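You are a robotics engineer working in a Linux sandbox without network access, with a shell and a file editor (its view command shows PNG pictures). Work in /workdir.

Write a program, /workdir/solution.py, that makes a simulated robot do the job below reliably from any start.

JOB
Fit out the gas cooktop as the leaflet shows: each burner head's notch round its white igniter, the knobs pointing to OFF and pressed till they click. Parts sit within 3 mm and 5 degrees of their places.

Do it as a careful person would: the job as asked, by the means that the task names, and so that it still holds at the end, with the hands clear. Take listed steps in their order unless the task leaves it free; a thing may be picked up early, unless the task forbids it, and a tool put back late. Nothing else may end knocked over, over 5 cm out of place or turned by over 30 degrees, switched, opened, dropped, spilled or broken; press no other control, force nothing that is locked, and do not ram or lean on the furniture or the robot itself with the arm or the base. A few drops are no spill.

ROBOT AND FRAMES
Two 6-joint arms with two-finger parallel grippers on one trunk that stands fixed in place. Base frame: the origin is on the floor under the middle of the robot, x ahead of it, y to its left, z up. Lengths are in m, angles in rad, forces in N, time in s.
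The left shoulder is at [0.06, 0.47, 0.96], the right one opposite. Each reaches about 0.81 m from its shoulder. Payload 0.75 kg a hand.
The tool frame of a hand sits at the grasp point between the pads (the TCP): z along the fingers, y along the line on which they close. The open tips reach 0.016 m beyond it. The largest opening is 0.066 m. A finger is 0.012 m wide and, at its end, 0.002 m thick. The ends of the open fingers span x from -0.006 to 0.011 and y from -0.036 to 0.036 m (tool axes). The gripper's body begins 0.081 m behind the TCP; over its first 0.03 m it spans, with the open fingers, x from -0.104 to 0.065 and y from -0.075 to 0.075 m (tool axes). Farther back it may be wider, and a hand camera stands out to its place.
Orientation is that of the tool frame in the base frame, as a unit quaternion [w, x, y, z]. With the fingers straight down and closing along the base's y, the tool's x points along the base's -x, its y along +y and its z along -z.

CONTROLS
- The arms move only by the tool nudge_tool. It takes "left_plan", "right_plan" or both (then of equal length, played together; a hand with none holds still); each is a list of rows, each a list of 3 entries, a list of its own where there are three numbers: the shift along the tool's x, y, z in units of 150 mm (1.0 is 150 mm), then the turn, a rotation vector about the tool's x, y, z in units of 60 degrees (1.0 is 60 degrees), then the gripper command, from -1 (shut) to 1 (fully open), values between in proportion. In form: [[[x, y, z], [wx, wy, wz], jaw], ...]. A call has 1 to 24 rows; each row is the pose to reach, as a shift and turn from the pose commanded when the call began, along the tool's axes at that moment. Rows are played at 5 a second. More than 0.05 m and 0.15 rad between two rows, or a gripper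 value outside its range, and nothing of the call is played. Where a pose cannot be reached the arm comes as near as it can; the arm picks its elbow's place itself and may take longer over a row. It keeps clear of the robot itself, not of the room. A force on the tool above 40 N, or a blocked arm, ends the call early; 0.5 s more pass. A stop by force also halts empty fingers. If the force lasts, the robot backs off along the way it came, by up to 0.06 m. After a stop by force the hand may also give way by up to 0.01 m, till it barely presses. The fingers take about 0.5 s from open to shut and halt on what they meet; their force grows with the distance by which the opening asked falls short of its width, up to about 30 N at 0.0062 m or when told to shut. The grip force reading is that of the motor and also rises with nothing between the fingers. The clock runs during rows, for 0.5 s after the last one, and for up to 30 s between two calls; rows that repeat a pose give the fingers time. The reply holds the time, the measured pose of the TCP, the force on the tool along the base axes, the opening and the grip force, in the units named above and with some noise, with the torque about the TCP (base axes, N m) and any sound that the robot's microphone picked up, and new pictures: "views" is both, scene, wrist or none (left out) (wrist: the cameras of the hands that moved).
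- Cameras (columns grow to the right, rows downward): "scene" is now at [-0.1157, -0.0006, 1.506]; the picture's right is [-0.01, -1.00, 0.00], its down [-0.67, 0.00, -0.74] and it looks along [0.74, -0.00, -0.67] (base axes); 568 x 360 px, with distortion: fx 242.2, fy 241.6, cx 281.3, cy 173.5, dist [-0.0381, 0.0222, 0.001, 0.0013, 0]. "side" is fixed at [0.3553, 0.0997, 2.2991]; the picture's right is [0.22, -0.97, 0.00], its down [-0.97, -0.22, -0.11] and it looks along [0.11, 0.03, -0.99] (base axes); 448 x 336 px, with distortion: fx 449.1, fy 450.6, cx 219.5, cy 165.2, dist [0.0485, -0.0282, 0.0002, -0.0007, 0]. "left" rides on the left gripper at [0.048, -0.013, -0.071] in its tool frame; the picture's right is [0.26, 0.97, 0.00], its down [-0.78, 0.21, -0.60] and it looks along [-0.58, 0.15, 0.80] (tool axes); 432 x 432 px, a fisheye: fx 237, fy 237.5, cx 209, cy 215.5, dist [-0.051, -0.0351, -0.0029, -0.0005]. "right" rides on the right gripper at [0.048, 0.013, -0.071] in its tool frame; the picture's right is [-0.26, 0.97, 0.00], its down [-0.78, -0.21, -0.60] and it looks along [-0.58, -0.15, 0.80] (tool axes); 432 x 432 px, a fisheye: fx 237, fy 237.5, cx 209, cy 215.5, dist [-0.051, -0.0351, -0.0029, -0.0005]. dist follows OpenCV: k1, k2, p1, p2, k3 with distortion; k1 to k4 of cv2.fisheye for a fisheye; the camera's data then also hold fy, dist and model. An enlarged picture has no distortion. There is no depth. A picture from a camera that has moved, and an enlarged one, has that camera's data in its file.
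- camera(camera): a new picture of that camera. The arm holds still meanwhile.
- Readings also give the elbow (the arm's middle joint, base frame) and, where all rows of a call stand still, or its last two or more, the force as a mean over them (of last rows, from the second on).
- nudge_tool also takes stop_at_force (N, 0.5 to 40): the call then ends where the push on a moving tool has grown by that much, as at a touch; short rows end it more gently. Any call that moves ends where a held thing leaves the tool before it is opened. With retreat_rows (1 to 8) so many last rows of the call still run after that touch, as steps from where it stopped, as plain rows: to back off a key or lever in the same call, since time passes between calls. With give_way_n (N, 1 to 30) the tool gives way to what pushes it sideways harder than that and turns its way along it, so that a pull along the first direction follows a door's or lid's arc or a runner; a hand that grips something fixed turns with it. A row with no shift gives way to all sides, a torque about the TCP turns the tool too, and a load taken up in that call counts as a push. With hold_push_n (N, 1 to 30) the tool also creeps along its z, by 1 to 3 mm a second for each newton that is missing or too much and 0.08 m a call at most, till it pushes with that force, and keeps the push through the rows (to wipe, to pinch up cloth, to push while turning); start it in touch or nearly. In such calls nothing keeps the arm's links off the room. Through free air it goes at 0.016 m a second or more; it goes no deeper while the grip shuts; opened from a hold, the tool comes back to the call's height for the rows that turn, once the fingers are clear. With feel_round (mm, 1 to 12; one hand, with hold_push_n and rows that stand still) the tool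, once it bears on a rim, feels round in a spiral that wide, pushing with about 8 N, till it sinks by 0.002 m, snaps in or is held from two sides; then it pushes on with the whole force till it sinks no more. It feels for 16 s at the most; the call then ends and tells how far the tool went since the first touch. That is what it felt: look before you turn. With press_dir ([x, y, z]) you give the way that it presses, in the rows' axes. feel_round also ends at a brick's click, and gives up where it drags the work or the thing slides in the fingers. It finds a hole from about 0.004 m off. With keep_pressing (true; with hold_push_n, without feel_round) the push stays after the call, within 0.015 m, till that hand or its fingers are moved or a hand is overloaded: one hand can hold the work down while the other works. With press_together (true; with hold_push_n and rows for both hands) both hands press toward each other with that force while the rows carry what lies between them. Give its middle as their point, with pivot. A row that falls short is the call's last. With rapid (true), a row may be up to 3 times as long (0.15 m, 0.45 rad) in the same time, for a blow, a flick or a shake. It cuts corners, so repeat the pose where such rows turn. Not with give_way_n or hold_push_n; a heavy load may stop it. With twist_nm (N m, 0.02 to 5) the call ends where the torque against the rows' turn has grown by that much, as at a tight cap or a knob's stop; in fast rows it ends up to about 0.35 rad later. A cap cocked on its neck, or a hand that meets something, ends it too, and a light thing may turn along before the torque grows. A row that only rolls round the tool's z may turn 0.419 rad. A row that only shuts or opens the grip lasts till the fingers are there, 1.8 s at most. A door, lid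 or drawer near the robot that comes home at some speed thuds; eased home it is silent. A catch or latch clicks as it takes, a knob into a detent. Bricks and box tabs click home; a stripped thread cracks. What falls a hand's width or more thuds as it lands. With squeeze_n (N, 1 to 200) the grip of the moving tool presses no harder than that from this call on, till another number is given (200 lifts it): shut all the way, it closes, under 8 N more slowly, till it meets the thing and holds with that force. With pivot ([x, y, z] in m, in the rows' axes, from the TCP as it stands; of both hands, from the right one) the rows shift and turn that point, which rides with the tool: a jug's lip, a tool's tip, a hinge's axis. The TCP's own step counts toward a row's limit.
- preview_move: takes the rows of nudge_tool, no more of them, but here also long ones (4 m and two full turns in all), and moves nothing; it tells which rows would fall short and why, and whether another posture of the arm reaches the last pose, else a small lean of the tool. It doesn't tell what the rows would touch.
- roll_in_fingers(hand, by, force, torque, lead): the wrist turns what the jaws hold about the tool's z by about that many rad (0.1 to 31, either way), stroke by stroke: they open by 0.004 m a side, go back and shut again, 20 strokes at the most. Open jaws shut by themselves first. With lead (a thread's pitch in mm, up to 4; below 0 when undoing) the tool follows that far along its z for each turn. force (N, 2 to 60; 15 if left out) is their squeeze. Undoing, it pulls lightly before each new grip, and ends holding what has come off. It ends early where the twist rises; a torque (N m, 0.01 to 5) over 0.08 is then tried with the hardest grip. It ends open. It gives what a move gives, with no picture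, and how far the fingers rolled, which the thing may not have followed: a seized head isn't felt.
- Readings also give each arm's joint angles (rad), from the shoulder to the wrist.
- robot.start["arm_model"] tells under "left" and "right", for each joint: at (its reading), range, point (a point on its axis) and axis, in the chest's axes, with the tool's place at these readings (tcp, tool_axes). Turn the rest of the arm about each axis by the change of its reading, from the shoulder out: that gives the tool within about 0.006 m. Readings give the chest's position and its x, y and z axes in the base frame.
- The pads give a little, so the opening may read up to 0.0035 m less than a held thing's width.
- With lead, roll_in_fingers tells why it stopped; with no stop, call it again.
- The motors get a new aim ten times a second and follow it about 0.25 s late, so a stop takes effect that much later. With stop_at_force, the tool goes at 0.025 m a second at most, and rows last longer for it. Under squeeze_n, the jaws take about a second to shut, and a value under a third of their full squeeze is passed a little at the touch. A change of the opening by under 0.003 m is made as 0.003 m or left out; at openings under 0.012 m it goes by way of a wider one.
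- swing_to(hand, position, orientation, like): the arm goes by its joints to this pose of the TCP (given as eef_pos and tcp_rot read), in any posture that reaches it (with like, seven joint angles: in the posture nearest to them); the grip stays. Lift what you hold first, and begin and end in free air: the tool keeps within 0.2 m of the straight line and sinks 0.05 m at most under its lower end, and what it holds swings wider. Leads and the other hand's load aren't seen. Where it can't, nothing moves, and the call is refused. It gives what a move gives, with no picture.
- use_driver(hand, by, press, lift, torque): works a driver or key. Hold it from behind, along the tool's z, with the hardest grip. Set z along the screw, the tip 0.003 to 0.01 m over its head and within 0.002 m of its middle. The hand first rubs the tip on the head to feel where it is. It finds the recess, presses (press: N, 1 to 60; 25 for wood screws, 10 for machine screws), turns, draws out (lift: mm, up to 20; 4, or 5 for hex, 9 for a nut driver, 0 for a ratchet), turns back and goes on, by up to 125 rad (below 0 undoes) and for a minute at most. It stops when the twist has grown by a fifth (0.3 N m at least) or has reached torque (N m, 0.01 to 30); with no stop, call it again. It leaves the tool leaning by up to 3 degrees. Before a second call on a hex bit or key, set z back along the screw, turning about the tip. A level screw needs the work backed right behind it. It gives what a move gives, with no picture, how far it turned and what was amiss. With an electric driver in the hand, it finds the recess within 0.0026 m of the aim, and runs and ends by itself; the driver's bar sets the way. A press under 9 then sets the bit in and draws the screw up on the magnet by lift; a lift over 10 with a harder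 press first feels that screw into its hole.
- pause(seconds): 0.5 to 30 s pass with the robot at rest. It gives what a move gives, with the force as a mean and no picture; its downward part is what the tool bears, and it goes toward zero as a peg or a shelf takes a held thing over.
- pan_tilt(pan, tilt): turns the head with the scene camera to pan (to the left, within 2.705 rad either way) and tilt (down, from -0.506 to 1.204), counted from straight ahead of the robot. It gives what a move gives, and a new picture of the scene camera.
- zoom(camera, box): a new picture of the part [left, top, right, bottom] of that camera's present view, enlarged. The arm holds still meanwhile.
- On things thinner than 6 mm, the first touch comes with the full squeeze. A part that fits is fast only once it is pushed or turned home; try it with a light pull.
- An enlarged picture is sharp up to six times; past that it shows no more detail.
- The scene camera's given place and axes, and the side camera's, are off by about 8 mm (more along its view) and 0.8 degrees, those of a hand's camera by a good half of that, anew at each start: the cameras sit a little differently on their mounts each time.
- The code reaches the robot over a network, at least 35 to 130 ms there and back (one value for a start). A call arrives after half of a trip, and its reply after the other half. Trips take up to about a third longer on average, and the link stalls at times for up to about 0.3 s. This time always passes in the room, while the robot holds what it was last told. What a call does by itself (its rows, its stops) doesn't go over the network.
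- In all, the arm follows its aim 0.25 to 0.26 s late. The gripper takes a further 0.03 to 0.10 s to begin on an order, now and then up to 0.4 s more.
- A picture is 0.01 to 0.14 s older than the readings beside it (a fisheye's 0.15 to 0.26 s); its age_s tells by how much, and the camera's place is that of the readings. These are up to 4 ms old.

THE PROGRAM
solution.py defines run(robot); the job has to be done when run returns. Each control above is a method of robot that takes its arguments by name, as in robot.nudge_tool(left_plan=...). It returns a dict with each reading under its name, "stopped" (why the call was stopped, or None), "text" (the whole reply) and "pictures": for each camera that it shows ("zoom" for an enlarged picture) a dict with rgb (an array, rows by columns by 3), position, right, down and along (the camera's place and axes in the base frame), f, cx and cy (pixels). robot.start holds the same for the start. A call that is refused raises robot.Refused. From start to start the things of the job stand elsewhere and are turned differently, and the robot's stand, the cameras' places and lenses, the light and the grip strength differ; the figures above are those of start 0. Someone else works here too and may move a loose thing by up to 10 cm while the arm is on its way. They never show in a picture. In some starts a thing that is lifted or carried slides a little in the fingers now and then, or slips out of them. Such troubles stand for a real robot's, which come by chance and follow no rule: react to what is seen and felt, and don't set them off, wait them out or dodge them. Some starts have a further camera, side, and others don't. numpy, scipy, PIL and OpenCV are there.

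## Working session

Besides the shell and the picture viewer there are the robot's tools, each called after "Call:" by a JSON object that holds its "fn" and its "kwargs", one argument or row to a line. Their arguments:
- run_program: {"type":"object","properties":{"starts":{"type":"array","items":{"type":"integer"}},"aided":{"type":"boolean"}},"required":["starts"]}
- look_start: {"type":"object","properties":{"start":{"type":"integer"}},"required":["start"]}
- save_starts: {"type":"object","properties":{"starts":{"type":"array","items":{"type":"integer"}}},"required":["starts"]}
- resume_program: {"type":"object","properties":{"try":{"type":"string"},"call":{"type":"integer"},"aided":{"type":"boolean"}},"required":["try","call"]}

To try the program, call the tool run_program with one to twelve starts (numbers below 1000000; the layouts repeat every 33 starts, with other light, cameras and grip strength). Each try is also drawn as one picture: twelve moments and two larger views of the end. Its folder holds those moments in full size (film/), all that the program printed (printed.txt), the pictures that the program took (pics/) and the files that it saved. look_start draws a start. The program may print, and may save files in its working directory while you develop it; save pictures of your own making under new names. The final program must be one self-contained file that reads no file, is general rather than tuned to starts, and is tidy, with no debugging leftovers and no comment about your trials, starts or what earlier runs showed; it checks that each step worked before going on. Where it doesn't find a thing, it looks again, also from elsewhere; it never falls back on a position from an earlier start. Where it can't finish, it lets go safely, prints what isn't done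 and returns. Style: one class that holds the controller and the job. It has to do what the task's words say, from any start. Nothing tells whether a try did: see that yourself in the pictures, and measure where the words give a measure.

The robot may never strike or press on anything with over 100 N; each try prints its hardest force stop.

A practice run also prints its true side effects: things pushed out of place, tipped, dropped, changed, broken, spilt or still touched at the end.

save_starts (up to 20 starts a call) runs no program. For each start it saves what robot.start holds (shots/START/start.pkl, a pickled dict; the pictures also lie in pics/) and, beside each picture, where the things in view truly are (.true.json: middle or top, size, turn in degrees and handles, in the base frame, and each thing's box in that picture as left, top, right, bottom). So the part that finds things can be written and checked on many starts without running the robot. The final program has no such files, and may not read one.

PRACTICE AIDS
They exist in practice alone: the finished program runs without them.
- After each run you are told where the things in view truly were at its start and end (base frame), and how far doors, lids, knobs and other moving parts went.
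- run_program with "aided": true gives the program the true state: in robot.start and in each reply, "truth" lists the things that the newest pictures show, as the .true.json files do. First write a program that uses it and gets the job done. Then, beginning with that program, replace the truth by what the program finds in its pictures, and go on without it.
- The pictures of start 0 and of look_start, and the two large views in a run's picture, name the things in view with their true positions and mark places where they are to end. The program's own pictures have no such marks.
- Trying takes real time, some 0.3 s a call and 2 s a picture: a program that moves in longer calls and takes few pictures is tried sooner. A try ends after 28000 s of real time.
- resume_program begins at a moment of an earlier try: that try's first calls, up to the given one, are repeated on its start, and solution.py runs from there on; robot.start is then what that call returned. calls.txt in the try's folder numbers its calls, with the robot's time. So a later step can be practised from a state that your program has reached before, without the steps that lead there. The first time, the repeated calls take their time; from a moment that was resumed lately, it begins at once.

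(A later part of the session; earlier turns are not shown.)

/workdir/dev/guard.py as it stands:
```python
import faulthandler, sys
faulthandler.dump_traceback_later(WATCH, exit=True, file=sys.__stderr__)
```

```bash
cd /workdir && cat src/e_see.py dev/build.py dev/t_harness.py dev/t_start.py
```

```text
    # ------------------------------------------------------------ the model of the table

    def front_frame(self):
        """The cooktop's pose, with x away from the robot whichever way round it stands."""
        return self.hob @ turn('z', 0.0 if self.hob[0, 0] > 0 else np.pi)

    def pose_of(self, part):
        return self.hob @ part.pose if part.fitted else part.pose

    def obstacles(self, without=None):
        return [(COOKTOP.solids, self.hob), (LEAFLET, self.front_frame())] + [
            (part.shape.solids, self.pose_of(part)) for part in self.parts
            if part is not without and part.pose is not None and not (self.held and part is self.held.part)]

    def height_map(self, margin, without=None):
        """Top of whatever stands within the margin of each 2 mm cell; x from 0 to 1.1 m, y from -0.7 to 1.1 m."""
        heights = np.full((900, 550), self.hob[2, 3] - PLATE * MM, np.float32)
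        heights[:, :90] = 0.84
        outlines = []
        for solids, T in self.obstacles(without):
            for is_box, x, y, a, b, _, high in solids:
                outline = np.array([(a * i, b * j, 0) for i, j in CORNERS]) if is_box else circle(b / MM, 0)[:, :3]
                loops = [outline] + ([outline * a / b] if a and not is_box else [])
                outlines.append((T[2, 3] + high, [apply(T, loop + [x, y, 0])[:, :2] for loop in loops]))
        for top, loops in sorted(outlines, key=lambda item: item[0]):
            cv2.fillPoly(heights, [((loop + [0, 0.7]) * 8000).astype(np.int32) for loop in loops], float(top), shift=4)
        size = 2 * int(margin / 0.002) + 1
        return cv2.dilate(heights, cv2.getStructuringElement(cv2.MORPH_ELLIPSE, (size, size)))

    @staticmethod
    def clearance(heights, poses, points):
        """Least height of the points over the map, for each pose."""
        P = apply(poses, points)
        return (P[..., 2] - sample(heights, (P[..., :2] + [0, 0.7]) * 500)).min(-1)

    # ------------------------------------------------------------ the head camera

    def scene_view(self):
        """The whole table as one sharp picture, put together from four enlarged ones."""
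        if self.scene is None:
            self.scene = self.call('pan_tilt', pan=0.23, tilt=0.8)['pictures']['scene']
        whole = make_view(self.scene, camera_pose(self.scene))
        corners = project(whole, grid([0.2, 0.92], [-0.52, 0.9], [TABLE]))
        low, high = np.maximum(corners.min(0), 0), np.minimum(corners.max(0), np.array(whole.valid.shape[::-1]) - 1)
        scale = 700 / self.scene['f']
        centre, size = (whole.centre - low) * scale, ((high - low) * scale).astype(int)
        mosaic = np.zeros((size[1], size[0], 3), np.uint8)
        for corner in grid([0, 0.48], [0, 0.48]):
            box_pixels = np.r_[low + corner * (high - low), low + (corner + 0.52) * (high - low)]
            tile = self.call('zoom', camera='scene', box=box_pixels.round().astype(int).tolist())['pictures']['zoom']
            ratio = 700 / tile['f']
            warp = np.c_[np.eye(2) * ratio, centre - ratio * np.array([tile['cx'], tile['cy']])]
            cv2.warpAffine(np.asarray(tile['rgb'], np.uint8), warp, tuple(size.tolist()), mosaic, cv2.INTER_LINEAR,
                           cv2.BORDER_TRANSPARENT)
        view = make_view(dict(rgb=mosaic, f=700, cx=centre[0], cy=centre[1]), camera_pose(tile))
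        view.blue = view.log[..., 2] - (view.log[..., 0] + view.log[..., 1]) / 2
        around = sample(view.blue, project(view, grid(np.linspace(0.36, 0.8, 40), np.linspace(-0.35, 0.7, 80), [TABLE])))
        view.blue -= np.percentile(around, 35)
        return view

    def hob_edges(self, view, T):
        """What shows of the cooktop at pose T, with the parts on it and in the hand in the way."""
        others = [(part.shape.solids, T @ part.pose) for part in self.parts if part.fitted]
        return visible_edges(view, COOKTOP, T, others + getattr(view, 'in_hand', []))

    def find_hob(self, view):
        """Looks for the cooktop anywhere in the head camera's view."""
        level = TABLE + PLATE * MM
        places = grid(np.arange(0.38, 0.8, 0.008), np.arange(-0.15, 0.45, 0.008), np.arange(0, 180, 3) * DEG)
        rim = np.array([(x * a, y * b, 0) for x, y in ((120, 215), (120, 100), (120, 0), (0, 215)) for a, b in CORNERS])
        inner, outer = rim * MM, (rim + 45 * np.sign(rim) * (np.abs(rim) > 110)) * MM
        steel = np.clip(view.blue / 0.25, 0, 1)
        scores = np.concatenate([
            sample(steel, project(view, apply(T, inner))).mean(1) - sample(steel, project(view, apply(T, outer))).mean(1)
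            for T in (flat(c[:, 0], c[:, 1], level, c[:, 2]) for c in np.array_split(places, 40))])
        x, y, yaw = places[np.argmax(scores)]
        near = grid(span(0.036, 0.003), span(0.027, 0.003), span(6, 1) * DEG)
        fits = []
        for side in (0, np.pi):
            poses = flat(x + near[:, 0], y + near[:, 1], level, yaw + side + near[:, 2])
            scores = sweep(view, self.hob_edges(view, poses[len(poses) // 2]), poses, 0.002)
            fits += [track(view, lambda T: self.hob_edges(view, T), poses[i], poses[i], [0.02] * 3 + [0.03] * 3,
                           (4, 4, 3, 2, 2, 2)) for i in np.argsort(-scores)[:2]]
        best = max(fits, key=lambda fit: fit.count)
        if best.support < 0.4:
            raise Setback('the cooktop is not to be seen')
        return best.pose

    def best_turn(self, view, shape, T):
        """T turned so that the shape's mark lies on the picture's."""
        if shape.mark is None:
            return T
        poses = T @ turn('z', np.arange(0, 360, 3) * DEG)
        mark = np.c_[shape.mark[:, :6], np.zeros(len(shape.mark))]
        return poses[np.argmax(sweep(view, mark, poses, 0.0015, 2.0))]

    def candidates(self, view, shape, level, others):
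        """Places at that level where the head camera's view shows something like the shape, with their fits."""
        step = 0.003 if shape is GRATE else 0.002
        yaws = np.arange(0, 90, 3) * DEG if shape is GRATE else [0.0]
        stuff = view.blue < -0.12 if shape.brass else view.blue > 0.14
        peaks = []
        for x, y in grid(np.arange(0.26, 0.9, 0.12), np.arange(-0.44, 0.9, 0.12)):
            places = grid(x + span(0.06, step), y + span(0.06, step), yaws)
            local = apply(inv(self.hob), np.c_[places[:, :2], np.zeros(len(places))])
            on_hob = (np.abs(local[:, 0]) < 0.135) & (np.abs(local[:, 1]) < 0.23)
            places = places[on_hob == (level > self.hob[2, 3] - 0.01)]
            poses = flat(places[:, 0], places[:, 1], level, places[:, 2])
            poses = poses[sample(stuff, project(view, apply(poses, shape.face))).mean(1) > 0.65]
            if len(poses):
                edges = visible_edges(view, shape, flat(x, y, level, 0), edges=shape.plain)
                scores = sweep(view, edges, poses, 0.002)
                for _ in range(3):
                    peaks.append((scores.max(), poses[np.argmax(scores)]))
                    scores[norm(poses[:, :2, 3] - peaks[-1][1][:2, 3], axis=1) < 0.02] = -1
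        fits = []
        for score, T in sorted(peaks, key=lambda peak: -peak[0]):
            if score < 0.2 or len(fits) == 7:
                break
            if any(norm(T[:2, 3] - fit.pose[:2, 3]) < 0.015 for fit in fits):
                continue
            if len(visible_edges(view, shape, T, others)) < 0.5 * len(visible_edges(view, shape, T)):
                continue
            for reaches in ((3, 2), (2, 2)):
                T = self.best_turn(view, shape, T)
                fit = track(view, lambda T: visible_edges(view, shape, T, others), T, T,
                            [0.005, 0.005, 0.0005, 0.002, 0.002, 0.1], reaches)
                T = fit.pose
            fit.shape, fit.score = shape, fit.support + 0.5 * sweep(view, visible_edges(view, shape, T), T[None], 0.002)[0]
            fits.append(fit)
        return fits

    def survey(self):
        """Finds the cooktop and all loose parts with the head camera, the arms out of the way."""
        view = self.scene_view()
        seen = self.find_hob(view)
        level = TABLE + PLATE * MM if self.hob is None else self.hob[2, 3]
        upright = flat(*seen[:2, 3], level, yaw_of(seen))
        if self.hob is not None:
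            upright = self.scene_fix @ seen
            upright = flat(*upright[:2, 3], level, yaw_of(upright))
        self.hob, self.scene_fix = upright, upright @ inv(seen)
        view.pose = self.scene_fix @ view.pose
        loose = [part for part in self.parts if not part.fitted]
        for part in loose:
            part.pose = None
        others, shapes = self.obstacles(), {part.shape.name: part.shape for part in loose}.values()
        fits = [fit for shape in shapes for fit in self.candidates(view, shape, level - PLATE * MM, others)]
        self.found = fits
        for fit in sorted(fits, key=lambda fit: -fit.score):
            taken = any(part.pose is not None and norm(part.pose[:2, 3] - fit.pose[:2, 3])
                        < 0.9 * max(min(part.shape.radius, 0.03), min(fit.shape.radius, 0.03)) + 0.01 for part in loose)
            free = [part for part in loose if part.shape is fit.shape and part.pose is None]
            if free and not taken and fit.score > 0.7:
                free[0].pose = fit.pose

    # ------------------------------------------------------------ the hand cameras

    def hand_view(self, hand, picture=None, reading=None):
        """The hand camera's view, with the fingers blanked out."""
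        picture = picture or self.call('camera', camera=hand)['pictures'][hand]
        tool = self.rejoint(hand, self.read_pose(hand) if reading is None else reading, self.offsets[hand])
        view = make_view(picture, tool @ self.mount[hand])
        view.tool, view.in_hand = tool, []
        fingers = np.zeros_like(view.valid)
        for points in finger_points(self.opening(hand)):
            cv2.fillConvexPoly(fingers, cv2.convexHull(project(view, apply(tool, points)).astype(np.int32)), 1)
        view.valid &= 1 - cv2.dilate(fingers, np.ones((7, 7), np.uint8))
        return view

    def find_mount(self, hand, shots):
        """Place of the camera on the gripper, from the outline of the open fingers."""
        picture, reading = shots[0]
        view = make_view(dict(picture, rgb=np.mean([shot[0]['rgb'] for shot in shots], 0)),
                         inv(reading) @ camera_pose(picture))
        edges, poses = finger_edges(self.opening(hand)), shift(*grid(*[span(0.0165, 0.0015)] * 3).T)
        normals = image_normals(view, edges[:, :3], edges[:, 3:6])[1] * 3 * edges[:, 6:]
        pixels, grey = project(view, apply(poses, edges[:, :3])), view.log.mean(2)
        contrast = np.clip(sample(grey, pixels + normals) - sample(grey, pixels - normals), -0.7, 0.7).mean(1)
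        fit = track(view, lambda T: edges, poses[np.argmax(contrast)], np.eye(4), [0.01] * 6)
        self.mount[hand] = inv(fit.pose) @ view.pose if fit.support > 0.6 else view.pose

    def spot_hob(self, view):
        """The cooktop in the view of a hand camera whose direction is not yet known well."""
        angles = grid(span(8.4, 0.6), span(8.4, 0.6), span(9, 1.5)) * DEG
        turns = np.tile(np.eye(4), (len(angles), 1, 1))
        turns[:, :3, :3] = Rotation.from_rotvec(angles).as_matrix()
        poses = view.pose @ turns @ inv(view.pose) @ self.hob
        scores = sweep(view, self.hob_edges(view, self.hob), poses, 0.002)
        return max((track(view, lambda T: self.hob_edges(view, T), poses[i], poses[i], [0.02] * 3 + [0.1] * 3,
                          (8, 6, 6, 4, 3, 2, 2)) for i in np.argsort(-scores)[:3]), key=lambda fit: fit.count)

    def calibrate(self):
        """The joint readings are off by fixed angles. Finds them from views of the cooktop in several postures."""
        sightings = []
        for hand in HANDS:
            azimuth, distance = azimuth_of(hand, self.hob[:3, 3]), distance_of(hand, self.hob[:3, 3])
            shots = []
            for aside, back, z, lean, yaw, roll in ((-0.1, 0.0, 0.93, -0.1, 0, -1.1), (-0.2, 0.08, 0.91, 0.25, 0.45, 0),
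                                                    (0, 0.2, 0.89, 0.5, 0, 0.2), (0.2, 0.1, 0.91, 0.25, -0.45, 0),
                                                    (0.08, 0.02, 0.93, 0, 0, 1.1)):
                backs, leans = grid(np.arange(-0.1, 0.45, 0.01), np.arange(-0.2, 0.7, 0.05)).T
                poses = flat(*SHOULDER[hand][:2], z, azimuth + aside) @ shift(distance - backs) @ aim(yaw, leans, roll)
                cost = np.abs(backs - back) + 0.3 * np.abs(leans - lean) + (joint_room(inverse(hand, poses)) < 0.1)
                self.travel(hand, poses[np.argmin(cost)])
                shots.append((self.call('camera', camera=hand)['pictures'][hand], self.read_pose(hand)))
            self.park(hand)
            self.find_mount(hand, shots)
            for picture, reading in shots:
                view = self.hand_view(hand, picture, reading)
                fit = self.spot_hob(view)
                if fit.support > 0.7 and fit.count > 50:
                    spread = inv(fit.weight) + np.diag(np.square([0.0007] * 3 + [0.002] * 3))
                    sightings.append((HANDS.index(hand), reading, inv(reading) @ fit.pose, np.linalg.cholesky(spread)))

        def residuals(x):
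            hob, offsets = self.hob @ flat(*x[:4]), x[4:].reshape(2, 6)
            misses = [np.linalg.solve(spread, untwist(inv(self.rejoint(HANDS[i], reading, offsets[i]) @ seen) @ hob))
                      for i, reading, seen, spread in sightings]
            return np.r_[np.ravel(misses), x / ([0.02, 0.02, 0.01, 0.05] + [0.02, 0.01, 0.01, 0.08, 0.02, 0.08] * 2)]

        if min(sum(s[0] == i for s in sightings) for i in (0, 1)) < 2:
            raise Setback('a hand camera does not show the cooktop')
        x = least_squares(residuals, np.zeros(16), loss='soft_l1', x_scale=0.01).x
        self.offsets = dict(zip(HANDS, x[4:].reshape(2, 6)))
        change = self.hob @ flat(*x[:4]) @ inv(self.hob)
        self.hob, self.scene_fix = change @ self.hob, change @ self.scene_fix
        for part in self.parts:
            if part.pose is not None:
                part.pose = change @ part.pose

    def locate_hob(self, view):
        """The cooktop's pose as this view shows it."""
        spread = [0.004, 0.004, 0.002, 0.004, 0.004, 0.015]
        fit = track(view, lambda T: self.hob_edges(view, T), self.hob, self.hob, spread)
        if fit.support < 0.75:
            near = grid(span(0.021, 0.0015), span(0.021, 0.0015), span(4.5, 0.75) * DEG)
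            poses = self.hob @ flat(near[:, 0], near[:, 1], 0, near[:, 2])
            T = poses[np.argmax(sweep(view, self.hob_edges(view, self.hob), poses, 0.0015))]
            fit = max(fit, track(view, lambda T: self.hob_edges(view, T), T, T, spread), key=lambda f: f.support)
        if fit.support < 0.55:
            raise Setback('the cooktop is not where it was')
        self.hob = flat(*fit.pose[:2, 3], self.hob[2, 3], yaw_of(fit.pose))
        return fit

    def locate_part(self, view, part, expected, wide, tilt=0.004):
        """Fit of a part that rests within so far of the expected pose."""
        shape = part.shape
        others = [(solids, T) for solids, T in self.obstacles(part)
                  if solids is not LEAFLET and norm(T[:2, 3] - expected[:2, 3]) < 0.3]
        near = grid(span(wide, 0.0015), span(wide, 0.0015), span(6, 1.5) * DEG if shape is GRATE else [0.0])
        poses = expected @ flat(near[:, 0], near[:, 1], 0, near[:, 2])
        T = poses[np.argmax(sweep(view, visible_edges(view, shape, expected, others, shape.plain), poses, 0.002))]
        spread = [0.01, 0.01, 0.002, tilt, tilt, 0.1]
        if shape.mark is not None:
            T = track(view, lambda T: visible_edges(view, shape, T, others, shape.plain), T, T, spread, (5, 3)).pose
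            T = self.best_turn(view, shape, T)
        prior = expected @ flat(0, 0, 0, yaw_of(inv(expected) @ T))
        return track(view, lambda T: visible_edges(view, shape, T, others), T, prior, spread, (5, 4, 3, 2, 2))

    def locate_held(self, view):
        """Fit of the part in the fingers; it may have swung about the line on which they close."""
        shape, grip = self.held.part.shape, self.held.grip
        expected = view.tool @ grip
        pivots = grid(span(24, 3) * DEG, span(0.006, 0.002), span(0.004, 0.002))
        pad = view.tool @ shift(0.003, 0, 0.011)
        poses = pad @ shift(pivots[:, 1], 0, pivots[:, 2]) @ turn('y', pivots[:, 0]) @ inv(pad) @ expected
        scores = sweep(view, visible_edges(view, shape, expected), poses, 0.0015) - 0.1 * np.abs(pivots[:, 0])
        spread = [0.002, 0.002, 0.0015, 0.03, 0.03, 0.03]
        fits = [track(view, lambda T: visible_edges(view, shape, T), T, T, spread, (8, 6, 4, 3, 2, 2))
                for T in (expected, poses[np.argmax(scores)])]
        fit = fits[1] if fits[1].support > fits[0].support + 0.05 else fits[0]
        if fit.support > 0.45:
            self.held.grip = inv(view.tool) @ fit.pose
        view.in_hand = [(shape.solids, view.tool @ self.held.grip)]
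        return fit
import glob,sys
src=''.join(open(f).read() for f in sorted(glob.glob('/workdir/src/*.py')))
if len(sys.argv)>1:
    src+='\nWATCH=%s\n'%(sys.argv[2] if len(sys.argv)>2 else 900)+open('/workdir/dev/guard.py').read()+open('/workdir/dev/t_harness.py').read()+open(f'/workdir/dev/t_{sys.argv[1]}.py').read()
compile(src,'s','exec'); open('/workdir/solution.py','w').write(src); print(src.count('\n'),'lines')


import pickle, time, os, sys, traceback
np.set_printoptions(precision=1, suppress=True, linewidth=200)
LOG=open('log.txt','w',buffering=1)
def log(*a): print(*a,file=LOG)
SHAPES={s.name:s for s,_ in STEPS}
def fmt(v): return '[%s | %s]'%(' '.join('%.1f'%x for x in v[:3]*1e3),' '.join('%.1f'%x for x in v[3:]/DEG))
class Dev(CooktopFitter):
    n=0; npic=0; truth=None
    def call(s,control,**kw):
        r=CooktopFitter.call(s,control,**kw); s.n+=1
        if r.get('truth'): s.truth=r['truth']
        if r.get('stopped'): log(s.n,'STOP',r['stopped'])
        extra=[l for l in r.get('text','').split('\n') if l and not l.startswith(('left_','right_','clock','chest','head pan','truth'))]
        if extra and control not in('camera','zoom','pan_tilt'): log(s.n,'TEXT',' / '.join(extra)[:300])
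        return r
    def state(s):
        d=dict(vars(s)); d.pop('robot'); d.pop('found',None); d['reading']={k:v for k,v in s.reading.items() if k!='pictures'}
        d['parts']=[dict(vars(p),shape=p.shape.name) for p in s.parts]; d['held']=s.held and dict(vars(s.held),part=[i for i,p in enumerate(s.parts) if p is s.held.part][0])
        return d
    def restore(s,d):
        vars(s).update(d); s.parts=[Record(**dict(p,shape=SHAPES[p['shape']])) for p in d['parts']]
        s.held=d['held'] and Record(**dict(d['held'],part=s.parts[d['held']['part']]))
    def mark(s,name=''):
        pickle.dump(s.state(),open(f'state_{s.n}.pkl','wb')); log('=== MARK',s.n,name,'t',s.reading['clock'],'cpu',round(time.process_time()))
    def resume(s):
        if s.robot.start['clock']<1: return False
        import glob
        for f in sorted(glob.glob('/workdir/runs/*/state_*.pkl'),reverse=True):
            d=pickle.load(open(f,'rb')); r=d['reading']
            if r['left_eef_pos']==s.robot.start.get('left_eef_pos') and r['right_eef_pos']==s.robot.start.get('right_eef_pos') and abs(r['clock']-s.robot.start['clock'])<30:
                s.restore(d); log('resumed',f); return True
        raise RuntimeError('no state')
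    def hand_view(s,hand,picture=None,reading=None):
        if picture is None:
            picture=s.call('camera',camera=hand)['pictures'][hand]
            pickle.dump((hand,picture,s.state()),open(f'view_{s.n}.pkl','wb'))
        v=CooktopFitter.hand_view(s,hand,picture,reading); v.rgb=picture['rgb']; v.n=s.n; v.im=np.array(v.rgb,np.uint8).copy(); return v
    def draw(s,v,shape,T,col,E=None):
        E=visible_edges(v,shape,T) if E is None else E
        for u in project(v,apply(T,E[:,:3])): cv2.circle(v.im,(int(u[0]*16),int(u[1]*16)),9,col,-1,cv2.LINE_AA,4)
        cv2.imwrite(f'fit_{v.n:04d}.png',v.im[...,::-1])
    def locate_hob(s,v):
        H=s.hob; f=CooktopFitter.locate_hob(s,v); log(s.n,' hob',fmt(untwist(inv(H)@f.pose)),'sup %.2f %d'%(f.support,f.count)); s.draw(v,COOKTOP,f.pose,(0,255,0),s.hob_edges(v,f.pose)); return f
    def locate_part(s,v,part,expected,*a,**k):
        f=CooktopFitter.locate_part(s,v,part,expected,*a,**k); log(s.n,' part',part.shape.name,fmt(gap(f.pose,expected)),'sup %.2f %d'%(f.support,f.count)); s.draw(v,part.shape,f.pose,(255,0,255)); return f
    def locate_held(s,v):
        g=s.held.grip; f=CooktopFitter.locate_held(s,v); log(s.n,' held',fmt(gap(inv(v.tool)@f.pose,g)),'sup %.2f %d'%(f.support,f.count),'tilt %.1f'%(tilt_of(f.pose)/DEG),'op',s.opening(s.held.hand)); s.draw(v,s.held.part.shape,f.pose,(255,0,255)); return f
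    def miss(s,hand,T,points):
        e=CooktopFitter.miss(s,hand,T,points); log(s.n,'   miss',e[np.argmax(norm(e,axis=1))]*1e3,'F',s.reading[hand+'_wrist_force']); return e
    def scene_view(s):
        v=CooktopFitter.scene_view(s); pickle.dump((v,s.state()),open(f'scene_{s.n}.pkl','wb')); return v
def report(s,truth):
    hob=[t for t in truth if t['name']=='gas cooktop'][0]; D=flat(*hob['centre'][:2],s.hob[2,3],(hob['yaw']+90)*DEG)@inv(s.hob); log('hob',fmt(untwist(inv(D))))
    for p in s.parts:
        if p.pose is None: log(p.shape.name,'MISSING'); print(p.shape.name,'MISSING'); continue
        T=D@p.pose; t=min([t for t in truth if p.shape.name in t['name']],key=lambda t:norm(T[:2,3]-t['centre'][:2])); e=(T[:2,3]-t['centre'][:2])*1e3
        dy=wrap(yaw_of(T)-(t['yaw']+{'head':-90,'knob':90}.get(p.shape.name[-4:],0))*DEG,p.shape.period)/DEG if p.shape.period else 0
        log(p.shape.name,e,round(dy,1))
        if norm(e)>5 or abs(dy)>8: print(p.shape.name,e,round(dy,1))
def run(robot):
    s=Dev(robot); truth=robot.start['truth']
    for h in HANDS: s.swing_home(h)
    s.survey(); s.mark('surveyed'); report(s,s.truth if len(s.truth)>12 else truth)
    s.calibrate(); s.mark('calibrated'); log({h:s.offsets[h]/DEG for h in HANDS},s.hob[:3,3]*1e3)
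```

```bash
cd /workdir && cat dev/guard.py dev/ld.py dev/mont.py; cat lay.py | head -50; cat shots/0/pics/*scene.true.json | head -120
```

```text
import faulthandler, sys
faulthandler.dump_traceback_later(WATCH, exit=True, file=sys.__stderr__)
import pickle,sys,glob,PIL.Image as I
for f in sorted(glob.glob('/workdir/src/[a-c]_*.py')): exec(open(f).read())
np.set_printoptions(precision=2, suppress=True, linewidth=200)
def camT(c):
    u,_,v=np.linalg.svd(np.array([c['right'],c['down'],c['along']]).T); T=shift(*c['position']); T[:3,:3]=u@v; return T
def show(ims,cols,name='m'):
    h=max(i.shape[0] for i in ims); w=max(i.shape[1] for i in ims); W=np.zeros((h*((len(ims)+cols-1)//cols),w*cols,3),np.uint8)
    for k,i in enumerate(ims): W[k//cols*h:k//cols*h+i.shape[0],k%cols*w:k%cols*w+i.shape[1]]=i if i.ndim==3 else i[...,None]
    I.fromarray(W).save(f'/workdir/pics/{name}.png')
DATA=lambda s: pickle.load(open(f'/workdir/runs/011_start{s}/log.pkl','rb'))
import sys
from PIL import Image, ImageDraw
def mont(files,out,cols=3,scale=1.0,label=True):
    ims=[Image.open(f).convert('RGB') for f in files]
    ims=[i.resize((int(i.width*scale),int(i.height*scale)),Image.LANCZOS) for i in ims]
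    w=max(i.width for i in ims);h=max(i.height for i in ims)
    W=Image.new('RGB',(w*cols,h*((len(ims)+cols-1)//cols)))
    for k,i in enumerate(ims):
        if label: ImageDraw.Draw(i).text((2,2),files[k].split('/')[-1][:-4],fill=(255,255,0))
        W.paste(i,((k%cols)*w,(k//cols)*h))
    W.save(out)
if __name__=='__main__':
    mont(sys.argv[3:],'/workdir/pics/m.png',int(sys.argv[1]),float(sys.argv[2]))
import pickle, json, glob, numpy as np
for s in range(20):
    st = pickle.load(open(f'shots/{s}/start.pkl','rb'))
    th = {}
    for f in glob.glob(f'shots/{s}/pics/*.true.json'):
        for t in json.load(open(f))['things']:
            th[(t['name'],tuple(t['centre']))]=t
    print('---',s, list(st['pictures'].keys()), 'L',st['left_eef_pos'],'R',st['right_eef_pos'], st['head pan, tilt'] if 'head pan, tilt' in st else None, st['chest position'])
    if s<6:
      for k,t in sorted(th.items()):
        print('   ',t['name'],t['centre'],t['size'],t['yaw'],t['tilt'],t['foot_top_z'])
    else:
      print('   ', [(t['name'][:12],t['centre'],t['yaw']) for k,t in sorted(th.items()) if t['name'] in('gas cooktop',)], len(th), set(k[0] for k in th)-{'gas cooktop','drip ring','large burner head','small burner head','large burner cap','small burner cap','burner grate','knob bezel','control knob'})
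{"time_s": 0.0, "things": [{"name": "gas cooktop", "centre": [0.57, 0.16, 0.777], "size": [0.46, 0.27, 0.074], "yaw": -90.0, "tilt": 0, "foot_top_z": [0.74, 0.813], "box": [174, 171, 301, 224]}, {"name": "drip ring", "centre": [0.449, 0.623, 0.747], "size": [0.128, 0.128, 0.014], "yaw": -31.0, "tilt": 0, "foot_top_z": [0.74, 0.754], "box": [97, 210, 135, 239]}, {"name": "large burner head", "centre": [0.376, -0.051, 0.752], "size": [0.059, 0.059, 0.024], "yaw": 12.0, "tilt": 0, "foot_top_z": [0.74, 0.764], "box": [287, 230, 304, 247]}, {"name": "large burner cap", "centre": [0.372, 0.239, 0.747], "size": [0.06, 0.06, 0.014], "yaw": -180.0, "tilt": 0, "foot_top_z": [0.74, 0.754], "box": [205, 234, 223, 249]}, {"name": "burner grate", "centre": [0.647, 0.569, 0.765], "size": [0.165, 0.165, 0.051], "yaw": -84.0, "tilt": 0, "foot_top_z": [0.74, 0.791], "box": [122, 168, 171, 204]}, {"name": "knob bezel", "centre": [0.368, 0.464, 0.744], "size": [0.046, 0.046, 0.008], "yaw": -73.0, "tilt": 0, "foot_top_z": [0.74, 0.748], "box": [143, 237, 158, 250]}, {"name": "drip ring", "centre": [0.436, -0.292, 0.747], "size": [0.128, 0.128, 0.014], "yaw": 1.0, "tilt": 0, "foot_top_z": [0.74, 0.754], "box": [343, 210, 379, 240]}, {"name": "small burner head", "centre": [0.372, 0.353, 0.752], "size": [0.049, 0.049, 0.024], "yaw": 156.0, "tilt": 0, "foot_top_z": [0.74, 0.764], "box": [173, 233, 189, 248]}, {"name": "small burner cap", "centre": [0.372, 0.059, 0.747], "size": [0.05, 0.05, 0.014], "yaw": -93.0, "tilt": 0, "foot_top_z": [0.74, 0.754], "box": [257, 234, 272, 248]}, {"name": "burner grate", "centre": [0.66, -0.257, 0.765], "size": [0.165, 0.165, 0.051], "yaw": 43.0, "tilt": 0, "foot_top_z": [0.74, 0.791], "box": [318, 169, 368, 204]}, {"name": "knob bezel", "centre": [0.462, -0.168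, 0.744], "size": [0.046, 0.046, 0.008], "yaw": -98.0, "tilt": 0, "foot_top_z": [0.74, 0.748], "box": [319, 214, 332, 226]}, {"name": "control knob", "centre": [0.46, 0.458, 0.752], "size": [0.036, 0.036, 0.025], "yaw": -98.0, "tilt": 0, "foot_top_z": [0.74, 0.765], "box": [155, 215, 167, 227]}, {"name": "control knob", "centre": [0.366, 0.156, 0.752], "size": [0.036, 0.036, 0.025], "yaw": 108.0, "tilt": 0, "foot_top_z": [0.74, 0.765], "box": [231, 237, 242, 248]}]}
```

Call:
{"fn": "run_program", "kwargs": {
  "starts": [0,3,5,16],
  "aided": true
}}

```text
start 0: the program ran to its end; ended at 73 s after 31 calls; force stops 0; side effects: none; picture: runs/012_start0/film.png
truly, at the start (base frame, m): gas cooktop middle [0.57, 0.16, 0.777], turned -90.0 degrees; drip ring middle [0.449, 0.623, 0.747], turned -31.0 degrees; large burner head middle [0.376, -0.051, 0.752], turned 12.0 degrees; large burner cap middle [0.372, 0.239, 0.747], turned -180.0 degrees; burner grate middle [0.647, 0.569, 0.765], turned -84.0 degrees; knob bezel middle [0.368, 0.464, 0.744], turned -73.0 degrees; drip ring middle [0.436, -0.292, 0.747], turned 1.0 degrees; small burner head middle [0.372, 0.353, 0.752], turned 156.0 degrees; small burner cap middle [0.372, 0.059, 0.747], turned -93.0 degrees; burner grate middle [0.66, -0.257, 0.765], turned 43.0 degrees; knob bezel middle [0.462, -0.168, 0.744], turned -98.0 degrees; control knob middle [0.46, 0.458, 0.752], turned -98.0 degrees; control knob middle [0.366, 0.156, 0.752], turned 108.0 degrees
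truly, at the end (base frame, m): gas cooktop middle [0.57, 0.16, 0.777], turned -90.0 degrees; drip ring middle [0.449, 0.623, 0.747], turned -31.0 degrees; large burner head middle [0.376, -0.051, 0.752], turned 12.0 degrees; large burner cap middle [0.372, 0.239, 0.747], turned -180.0 degrees; burner grate middle [0.647, 0.569, 0.765], turned -84.0 degrees; knob bezel middle [0.368, 0.464, 0.744], turned -73.0 degrees; drip ring middle [0.436, -0.292, 0.747], turned 1.0 degrees; small burner head middle [0.372, 0.353, 0.752], turned 156.0 degrees; small burner cap middle [0.372, 0.059, 0.747], turned -93.0 degrees; burner grate middle [0.66, -0.257, 0.765], turned 43.0 degrees; knob bezel middle [0.462, -0.168, 0.744], turned -98.0 degrees; control knob middle [0.46, 0.458, 0.752], turned -98.0 degrees; control knob middle [0.366, 0.156, 0.752], turned 108.0 degrees

start 3: the program ran to its end; ended at 71 s after 31 calls; force stops 0; side effects: none; picture: runs/012_start3/film.png
truly, at the start (base frame, m): gas cooktop middle [0.58, 0.128, 0.777], turned -98.0 degrees; drip ring middle [0.455, 0.604, 0.747], turned -22.0 degrees; large burner head middle [0.356, -0.025, 0.752], turned 176.0 degrees; large burner cap middle [0.356, 0.294, 0.747], turned -60.0 degrees; burner grate middle [0.726, 0.505, 0.765], turned 152.0 degrees; knob bezel middle [0.454, 0.458, 0.744], turned -67.0 degrees; drip ring middle [0.412, -0.272, 0.747], turned -134.0 degrees; small burner head middle [0.332, 0.449, 0.752], turned -102.0 degrees; small burner cap middle [0.375, 0.048, 0.747], turned -90.0 degrees; burner grate middle [0.633, -0.241, 0.765], turned 99.0 degrees; knob bezel middle [0.346, -0.106, 0.744], turned 20.0 degrees; control knob middle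 [0.356, 0.196, 0.752], turned 151.0 degrees; control knob middle [0.348, 0.121, 0.752], turned 160.0 degrees
truly, at the end (base frame, m): gas cooktop middle [0.58, 0.128, 0.777], turned -98.0 degrees; drip ring middle [0.455, 0.604, 0.747], turned -22.0 degrees; large burner head middle [0.356, -0.025, 0.752], turned 176.0 degrees; large burner cap middle [0.356, 0.294, 0.747], turned -60.0 degrees; burner grate middle [0.726, 0.505, 0.765], turned 152.0 degrees; knob bezel middle [0.454, 0.458, 0.744], turned -67.0 degrees; drip ring middle [0.412, -0.272, 0.747], turned -134.0 degrees; small burner head middle [0.332, 0.449, 0.752], turned -102.0 degrees; small burner cap middle [0.375, 0.048, 0.747], turned -90.0 degrees; burner grate middle [0.633, -0.241, 0.765], turned 99.0 degrees; knob bezel middle [0.346, -0.106, 0.744], turned 20.0 degrees; control knob middle [0.356, 0.196, 0.752], turned 151.0 degrees; control knob middle [0.348, 0.121, 0.752], turned 160.0 degrees
drip ring [-5.3 -0.1] 0
bezel [-5.   1.1] 0

start 5: the program ran to its end; ended at 71 s after 30 calls; force stops 0; side effects: none; picture: runs/012_start5/film.png
truly, at the start (base frame, m): gas cooktop middle [0.645, 0.111, 0.777], turned -93.0 degrees; drip ring middle [0.45, 0.546, 0.747], turned -96.0 degrees; large burner head middle [0.406, -0.096, 0.752], turned 14.0 degrees; large burner cap middle [0.436, 0.298, 0.747], turned -85.0 degrees; burner grate middle [0.662, 0.58, 0.765], turned -43.0 degrees; knob bezel middle [0.445, 0.4, 0.744], turned -121.0 degrees; drip ring middle [0.489, -0.351, 0.747], turned -30.0 degrees; small burner head middle [0.572, 0.414, 0.752], turned -85.0 degrees; small burner cap middle [0.509, -0.203, 0.747], turned -69.0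 degrees; burner grate middle [0.747, -0.295, 0.765], turned -93.0 degrees; knob bezel middle [0.414, -0.191, 0.744], turned -86.0 degrees; control knob middle [0.406, 0.022, 0.752], turned 57.0 degrees; control knob middle [0.423, 0.114, 0.752], turned 95.0 degrees
truly, at the end (base frame, m): gas cooktop middle [0.645, 0.111, 0.777], turned -93.0 degrees; drip ring middle [0.45, 0.546, 0.747], turned -96.0 degrees; large burner head middle [0.406, -0.096, 0.752], turned 14.0 degrees; large burner cap middle [0.436, 0.298, 0.747], turned -85.0 degrees; burner grate middle [0.662, 0.58, 0.765], turned -43.0 degrees; knob bezel middle [0.445, 0.4, 0.744], turned -121.0 degrees; drip ring middle [0.489, -0.351, 0.747], turned -30.0 degrees; small burner head middle [0.572, 0.414, 0.752], turned -85.0 degrees; small burner cap middle [0.509, -0.203, 0.747], turned -69.0 degrees; burner grate middle [0.747, -0.295, 0.765], turned -93.0 degrees; knob bezel middle [0.414, -0.191, 0.744], turned -86.0 degrees; control knob middle [0.406, 0.022, 0.752], turned 57.0 degrees; control knob middle [0.423, 0.114, 0.752], turned 95.0 degrees

start 16: the program ran to its end; ended at 69 s after 30 calls; force stops 0; side effects: none; picture: runs/012_start16/film.png
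truly, at the start (base frame, m): gas cooktop middle [0.632, 0.104, 0.777], turned 96.0 degrees; drip ring middle [0.516, 0.622, 0.747], turned -52.0 degrees; large burner head middle [0.398, -0.106, 0.752], turned 0.0 degrees; large burner cap middle [0.416, 0.231, 0.747], turned -82.0 degrees; burner grate middle [0.785, 0.497, 0.765], turned 120.0 degrees; knob bezel middle [0.412, 0.356, 0.744], turned 148.0 degrees; drip ring middle [0.47, -0.331, 0.747], turned -95.0 degrees; small burner head middle [0.598, 0.455, 0.752], turned -157.0 degrees; small burner cap middle [0.424, 0.012, 0.747], turned -88.0 degrees; burner grate middle [0.726, -0.304, 0.765], turned -137.0 degrees; knob bezel middle [0.398, -0.205, 0.744], turned -90.0 degrees; control knob middle [0.401, 0.139, 0.752], turned 149.0 degrees; control knob middle [0.425, 0.076, 0.752], turned 20.0 degrees
truly, at the end (base frame, m): gas cooktop middle [0.632, 0.104, 0.777], turned 96.0 degrees; drip ring middle [0.516, 0.622, 0.747], turned -52.0 degrees; large burner head middle [0.398, -0.106, 0.752], turned 0.0 degrees; large burner cap middle [0.416, 0.231, 0.747], turned -82.0 degrees; burner grate middle [0.785, 0.497, 0.765], turned 120.0 degrees; knob bezel middle [0.412, 0.356, 0.744], turned 148.0 degrees; drip ring middle [0.47, -0.331, 0.747], turned -95.0 degrees; small burner head middle [0.598, 0.455, 0.752], turned -157.0 degrees; small burner cap middle [0.424, 0.012, 0.747], turned -88.0 degrees; burner grate middle [0.726, -0.304, 0.765], turned -137.0 degrees; knob bezel middle [0.398, -0.205, 0.744], turned -90.0 degrees; control knob middle [0.401, 0.139, 0.752], turned 149.0 degrees; control knob middle [0.425, 0.076, 0.752], turned 20.0 degrees
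drip ring [-6.1  0. ] 0
large burner head [-5.2  0.6] 0.2
bezel [-5.1  0.5] 0
```

```bash
cd /workdir && for s in 0 3 5 16; do echo == $s; cat runs/012_start$s/log.txt; done
```

```text
== 0
=== MARK 7 surveyed t 5.1 cpu 22
hob [-13.0 -6.8 0.0 | 0.0 0.0 0.1]
drip ring [-2.9 -1.2] 0
drip ring [-3.2 -2.2] 0
large burner head [-3.  -0.9] 0.7
small burner head [-3.3 -0.3] 7.7
large burner cap [-0.9  0.2] 0
small burner cap [-2.6 -0.3] 0
grate [-2.  -0.9] -0.4
grate [-1.7 -0.4] -0.3
bezel [-3.  -0.2] 0
bezel [-2.8 -0.6] 0
knob [-2.1 -0.5] 0.2
knob [-1.   0.2] 0.1
8 TEXT left joints allow a turn about the tool's z of: [4.014, -1.92]
10 TEXT left joints allow a turn about the tool's z of: [3.491, -2.443]
12 TEXT left joints allow a turn about the tool's z of: [2.793, -3.142]
14 TEXT left joints allow a turn about the tool's z of: [2.443, -3.491]
16 TEXT left joints allow a turn about the tool's z of: [1.92, -4.014]
18 TEXT left joints allow a turn about the tool's z of: [2.967, -2.967]
19 TEXT left joints allow a turn about the tool's z of: [2.967, -2.967]
20 TEXT right joints allow a turn about the tool's z of: [4.014, -1.92]
21 TEXT right joints allow a turn about the tool's z of: [4.014, -1.92]
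23 TEXT right joints allow a turn about the tool's z of: [3.491, -2.443]
25 TEXT right joints allow a turn about the tool's z of: [2.793, -3.142]
27 TEXT right joints allow a turn about the tool's z of: [2.443, -3.491]
29 TEXT right joints allow a turn about the tool's z of: [1.92, -4.014]
31 TEXT right joints allow a turn about the tool's z of: [2.967, -2.967]
=== MARK 31 calibrated t 72.6 cpu 27
{'left': array([ 1. , -0.1,  0.1, -2.6, -0.1,  0.9]), 'right': array([-0.5,  0. ,  0.1,  0.7,  0.1, -5.1])} [571.2 159.4 785.1]
== 3
=== MARK 7 surveyed t 5.2 cpu 22
hob [14.7 0.9 0.0 | 0.0 0.0 0.8]
drip ring [-0.7  0.5] 0
drip ring [-5.3 -0.1] 0
large burner head [-4.4  0.5] -1.2
small burner head [-1.5  1.4] 0.1
large burner cap [-0.3  1.7] 0
small burner cap [-1.7  0.6] 0
grate [-4.4 -0.8] -0.6
grate [-0.1 -0.9] -0.0
bezel [-0.7  0.1] 0
bezel [-5.   1.1] 0
knob [-1.7  1.2] -0.2
knob [-2.   0.6] 0.6
8 TEXT left joints allow a turn about the tool's z of: [4.014, -1.92]
10 TEXT left joints allow a turn about the tool's z of: [3.491, -2.443]
12 TEXT left joints allow a turn about the tool's z of: [2.793, -3.142]
14 TEXT left joints allow a turn about the tool's z of: [2.443, -3.491]
16 TEXT left joints allow a turn about the tool's z of: [1.92, -4.014]
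18 TEXT left joints allow a turn about the tool's z of: [2.967, -2.967]
19 TEXT left joints allow a turn about the tool's z of: [2.967, -2.967]
20 TEXT right joints allow a turn about the tool's z of: [4.014, -1.92]
21 TEXT right joints allow a turn about the tool's z of: [4.014, -1.92]
23 TEXT right joints allow a turn about the tool's z of: [3.491, -2.443]
25 TEXT right joints allow a turn about the tool's z of: [2.793, -3.142]
27 TEXT right joints allow a turn about the tool's z of: [2.443, -3.491]
29 TEXT right joints allow a turn about the tool's z of: [1.92, -4.014]
31 TEXT right joints allow a turn about the tool's z of: [2.967, -2.967]
=== MARK 31 calibrated t 71.2 cpu 26
{'left': array([-0.4, -0. ,  0.2,  1.4,  0.1, -1.8]), 'right': array([ 0.2,  0.1, -0.1, -1. ,  0.6, -1.8])} [579.6 128.8 784.4]
== 5
=== MARK 7 surveyed t 5.0 cpu 24
hob [17.3 11.3 0.0 | 0.0 0.0 1.0]
drip ring [-4.6  0.1] 0
drip ring [-0.9  0.6] 0
large burner head [-3.2  0.9] 0.1
small burner head [-0.6  0.8] 0.1
large burner cap [1.7 2.4] 0
small burner cap [-1.2 -1.4] 0
grate [-0.5  0.4] -0.4
grate [-3.2 -0.8] -0.6
bezel [-0.9  1. ] 0
bezel [-3.5  0.1] 0
knob [-1.6  0.6] 0.2
knob [-2.5  0.8] -0.8
8 TEXT left joints allow a turn about the tool's z of: [4.014, -1.92]
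10 TEXT left joints allow a turn about the tool's z of: [3.491, -2.443]
12 TEXT left joints allow a turn about the tool's z of: [2.793, -3.142]
14 TEXT left joints allow a turn about the tool's z of: [2.443, -3.491]
16 TEXT left joints allow a turn about the tool's z of: [1.92, -4.014]
18 TEXT left joints allow a turn about the tool's z of: [2.967, -2.967]
19 TEXT left joints allow a turn about the tool's z of: [2.967, -2.967]
20 TEXT right joints allow a turn about the tool's z of: [4.014, -1.92]
22 TEXT right joints allow a turn about the tool's z of: [3.491, -2.443]
24 TEXT right joints allow a turn about the tool's z of: [2.793, -3.142]
26 TEXT right joints allow a turn about the tool's z of: [2.443, -3.491]
28 TEXT right joints allow a turn about the tool's z of: [1.92, -4.014]
30 TEXT right joints allow a turn about the tool's z of: [2.967, -2.967]
=== MARK 30 calibrated t 71.3 cpu 28
{'left': array([-1.2,  0.4,  0.1,  4.4,  0.8, -0.5]), 'right': array([ 0.6,  0.2,  0.1, -0.4, -0.1, -0.3])} [641.3 114.4 783.3]
== 16
=== MARK 7 surveyed t 4.9 cpu 23
hob [5.3 8.7 0.0 | 0.0 0.0 -0.2]
drip ring [-6.1  0. ] 0
drip ring [-2.6 -0.8] 0
large burner head [-5.2  0.6] 0.2
small burner head [-2.3 -0.1] -1.5
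large burner cap [-0.8  1.6] 0
small burner cap [-2.1  0.3] 0
grate [-1.6 -1. ] 0.0
grate [-4.2 -1.5] -0.5
bezel [-2.8  0.3] 0
bezel [-5.1  0.5] 0
knob [-3.8  0.5] -2.2
knob [-3.7  0.3] -0.3
8 TEXT left joints allow a turn about the tool's z of: [4.014, -1.92]
10 TEXT left joints allow a turn about the tool's z of: [3.491, -2.443]
12 TEXT left joints allow a turn about the tool's z of: [2.793, -3.142]
14 TEXT left joints allow a turn about the tool's z of: [2.443, -3.491]
16 TEXT left joints allow a turn about the tool's z of: [1.92, -4.014]
18 TEXT left joints allow a turn about the tool's z of: [2.793, -3.142]
19 TEXT left joints allow a turn about the tool's z of: [2.967, -2.967]
20 TEXT right joints allow a turn about the tool's z of: [4.014, -1.92]
22 TEXT right joints allow a turn about the tool's z of: [3.491, -2.443]
24 TEXT right joints allow a turn about the tool's z of: [2.793, -3.142]
26 TEXT right joints allow a turn about the tool's z of: [2.443, -3.491]
28 TEXT right joints allow a turn about the tool's z of: [1.92, -4.014]
30 TEXT right joints allow a turn about the tool's z of: [2.967, -2.967]
=== MARK 30 calibrated t 69.1 cpu 27
{'left': array([ 0.4,  0.3, -0.6, -1.2,  1.5,  1.8]), 'right': array([ 1.3,  0.4, -0.4, -3.8,  0.4,  5.2])} [632.2 104.2 786. ]
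```

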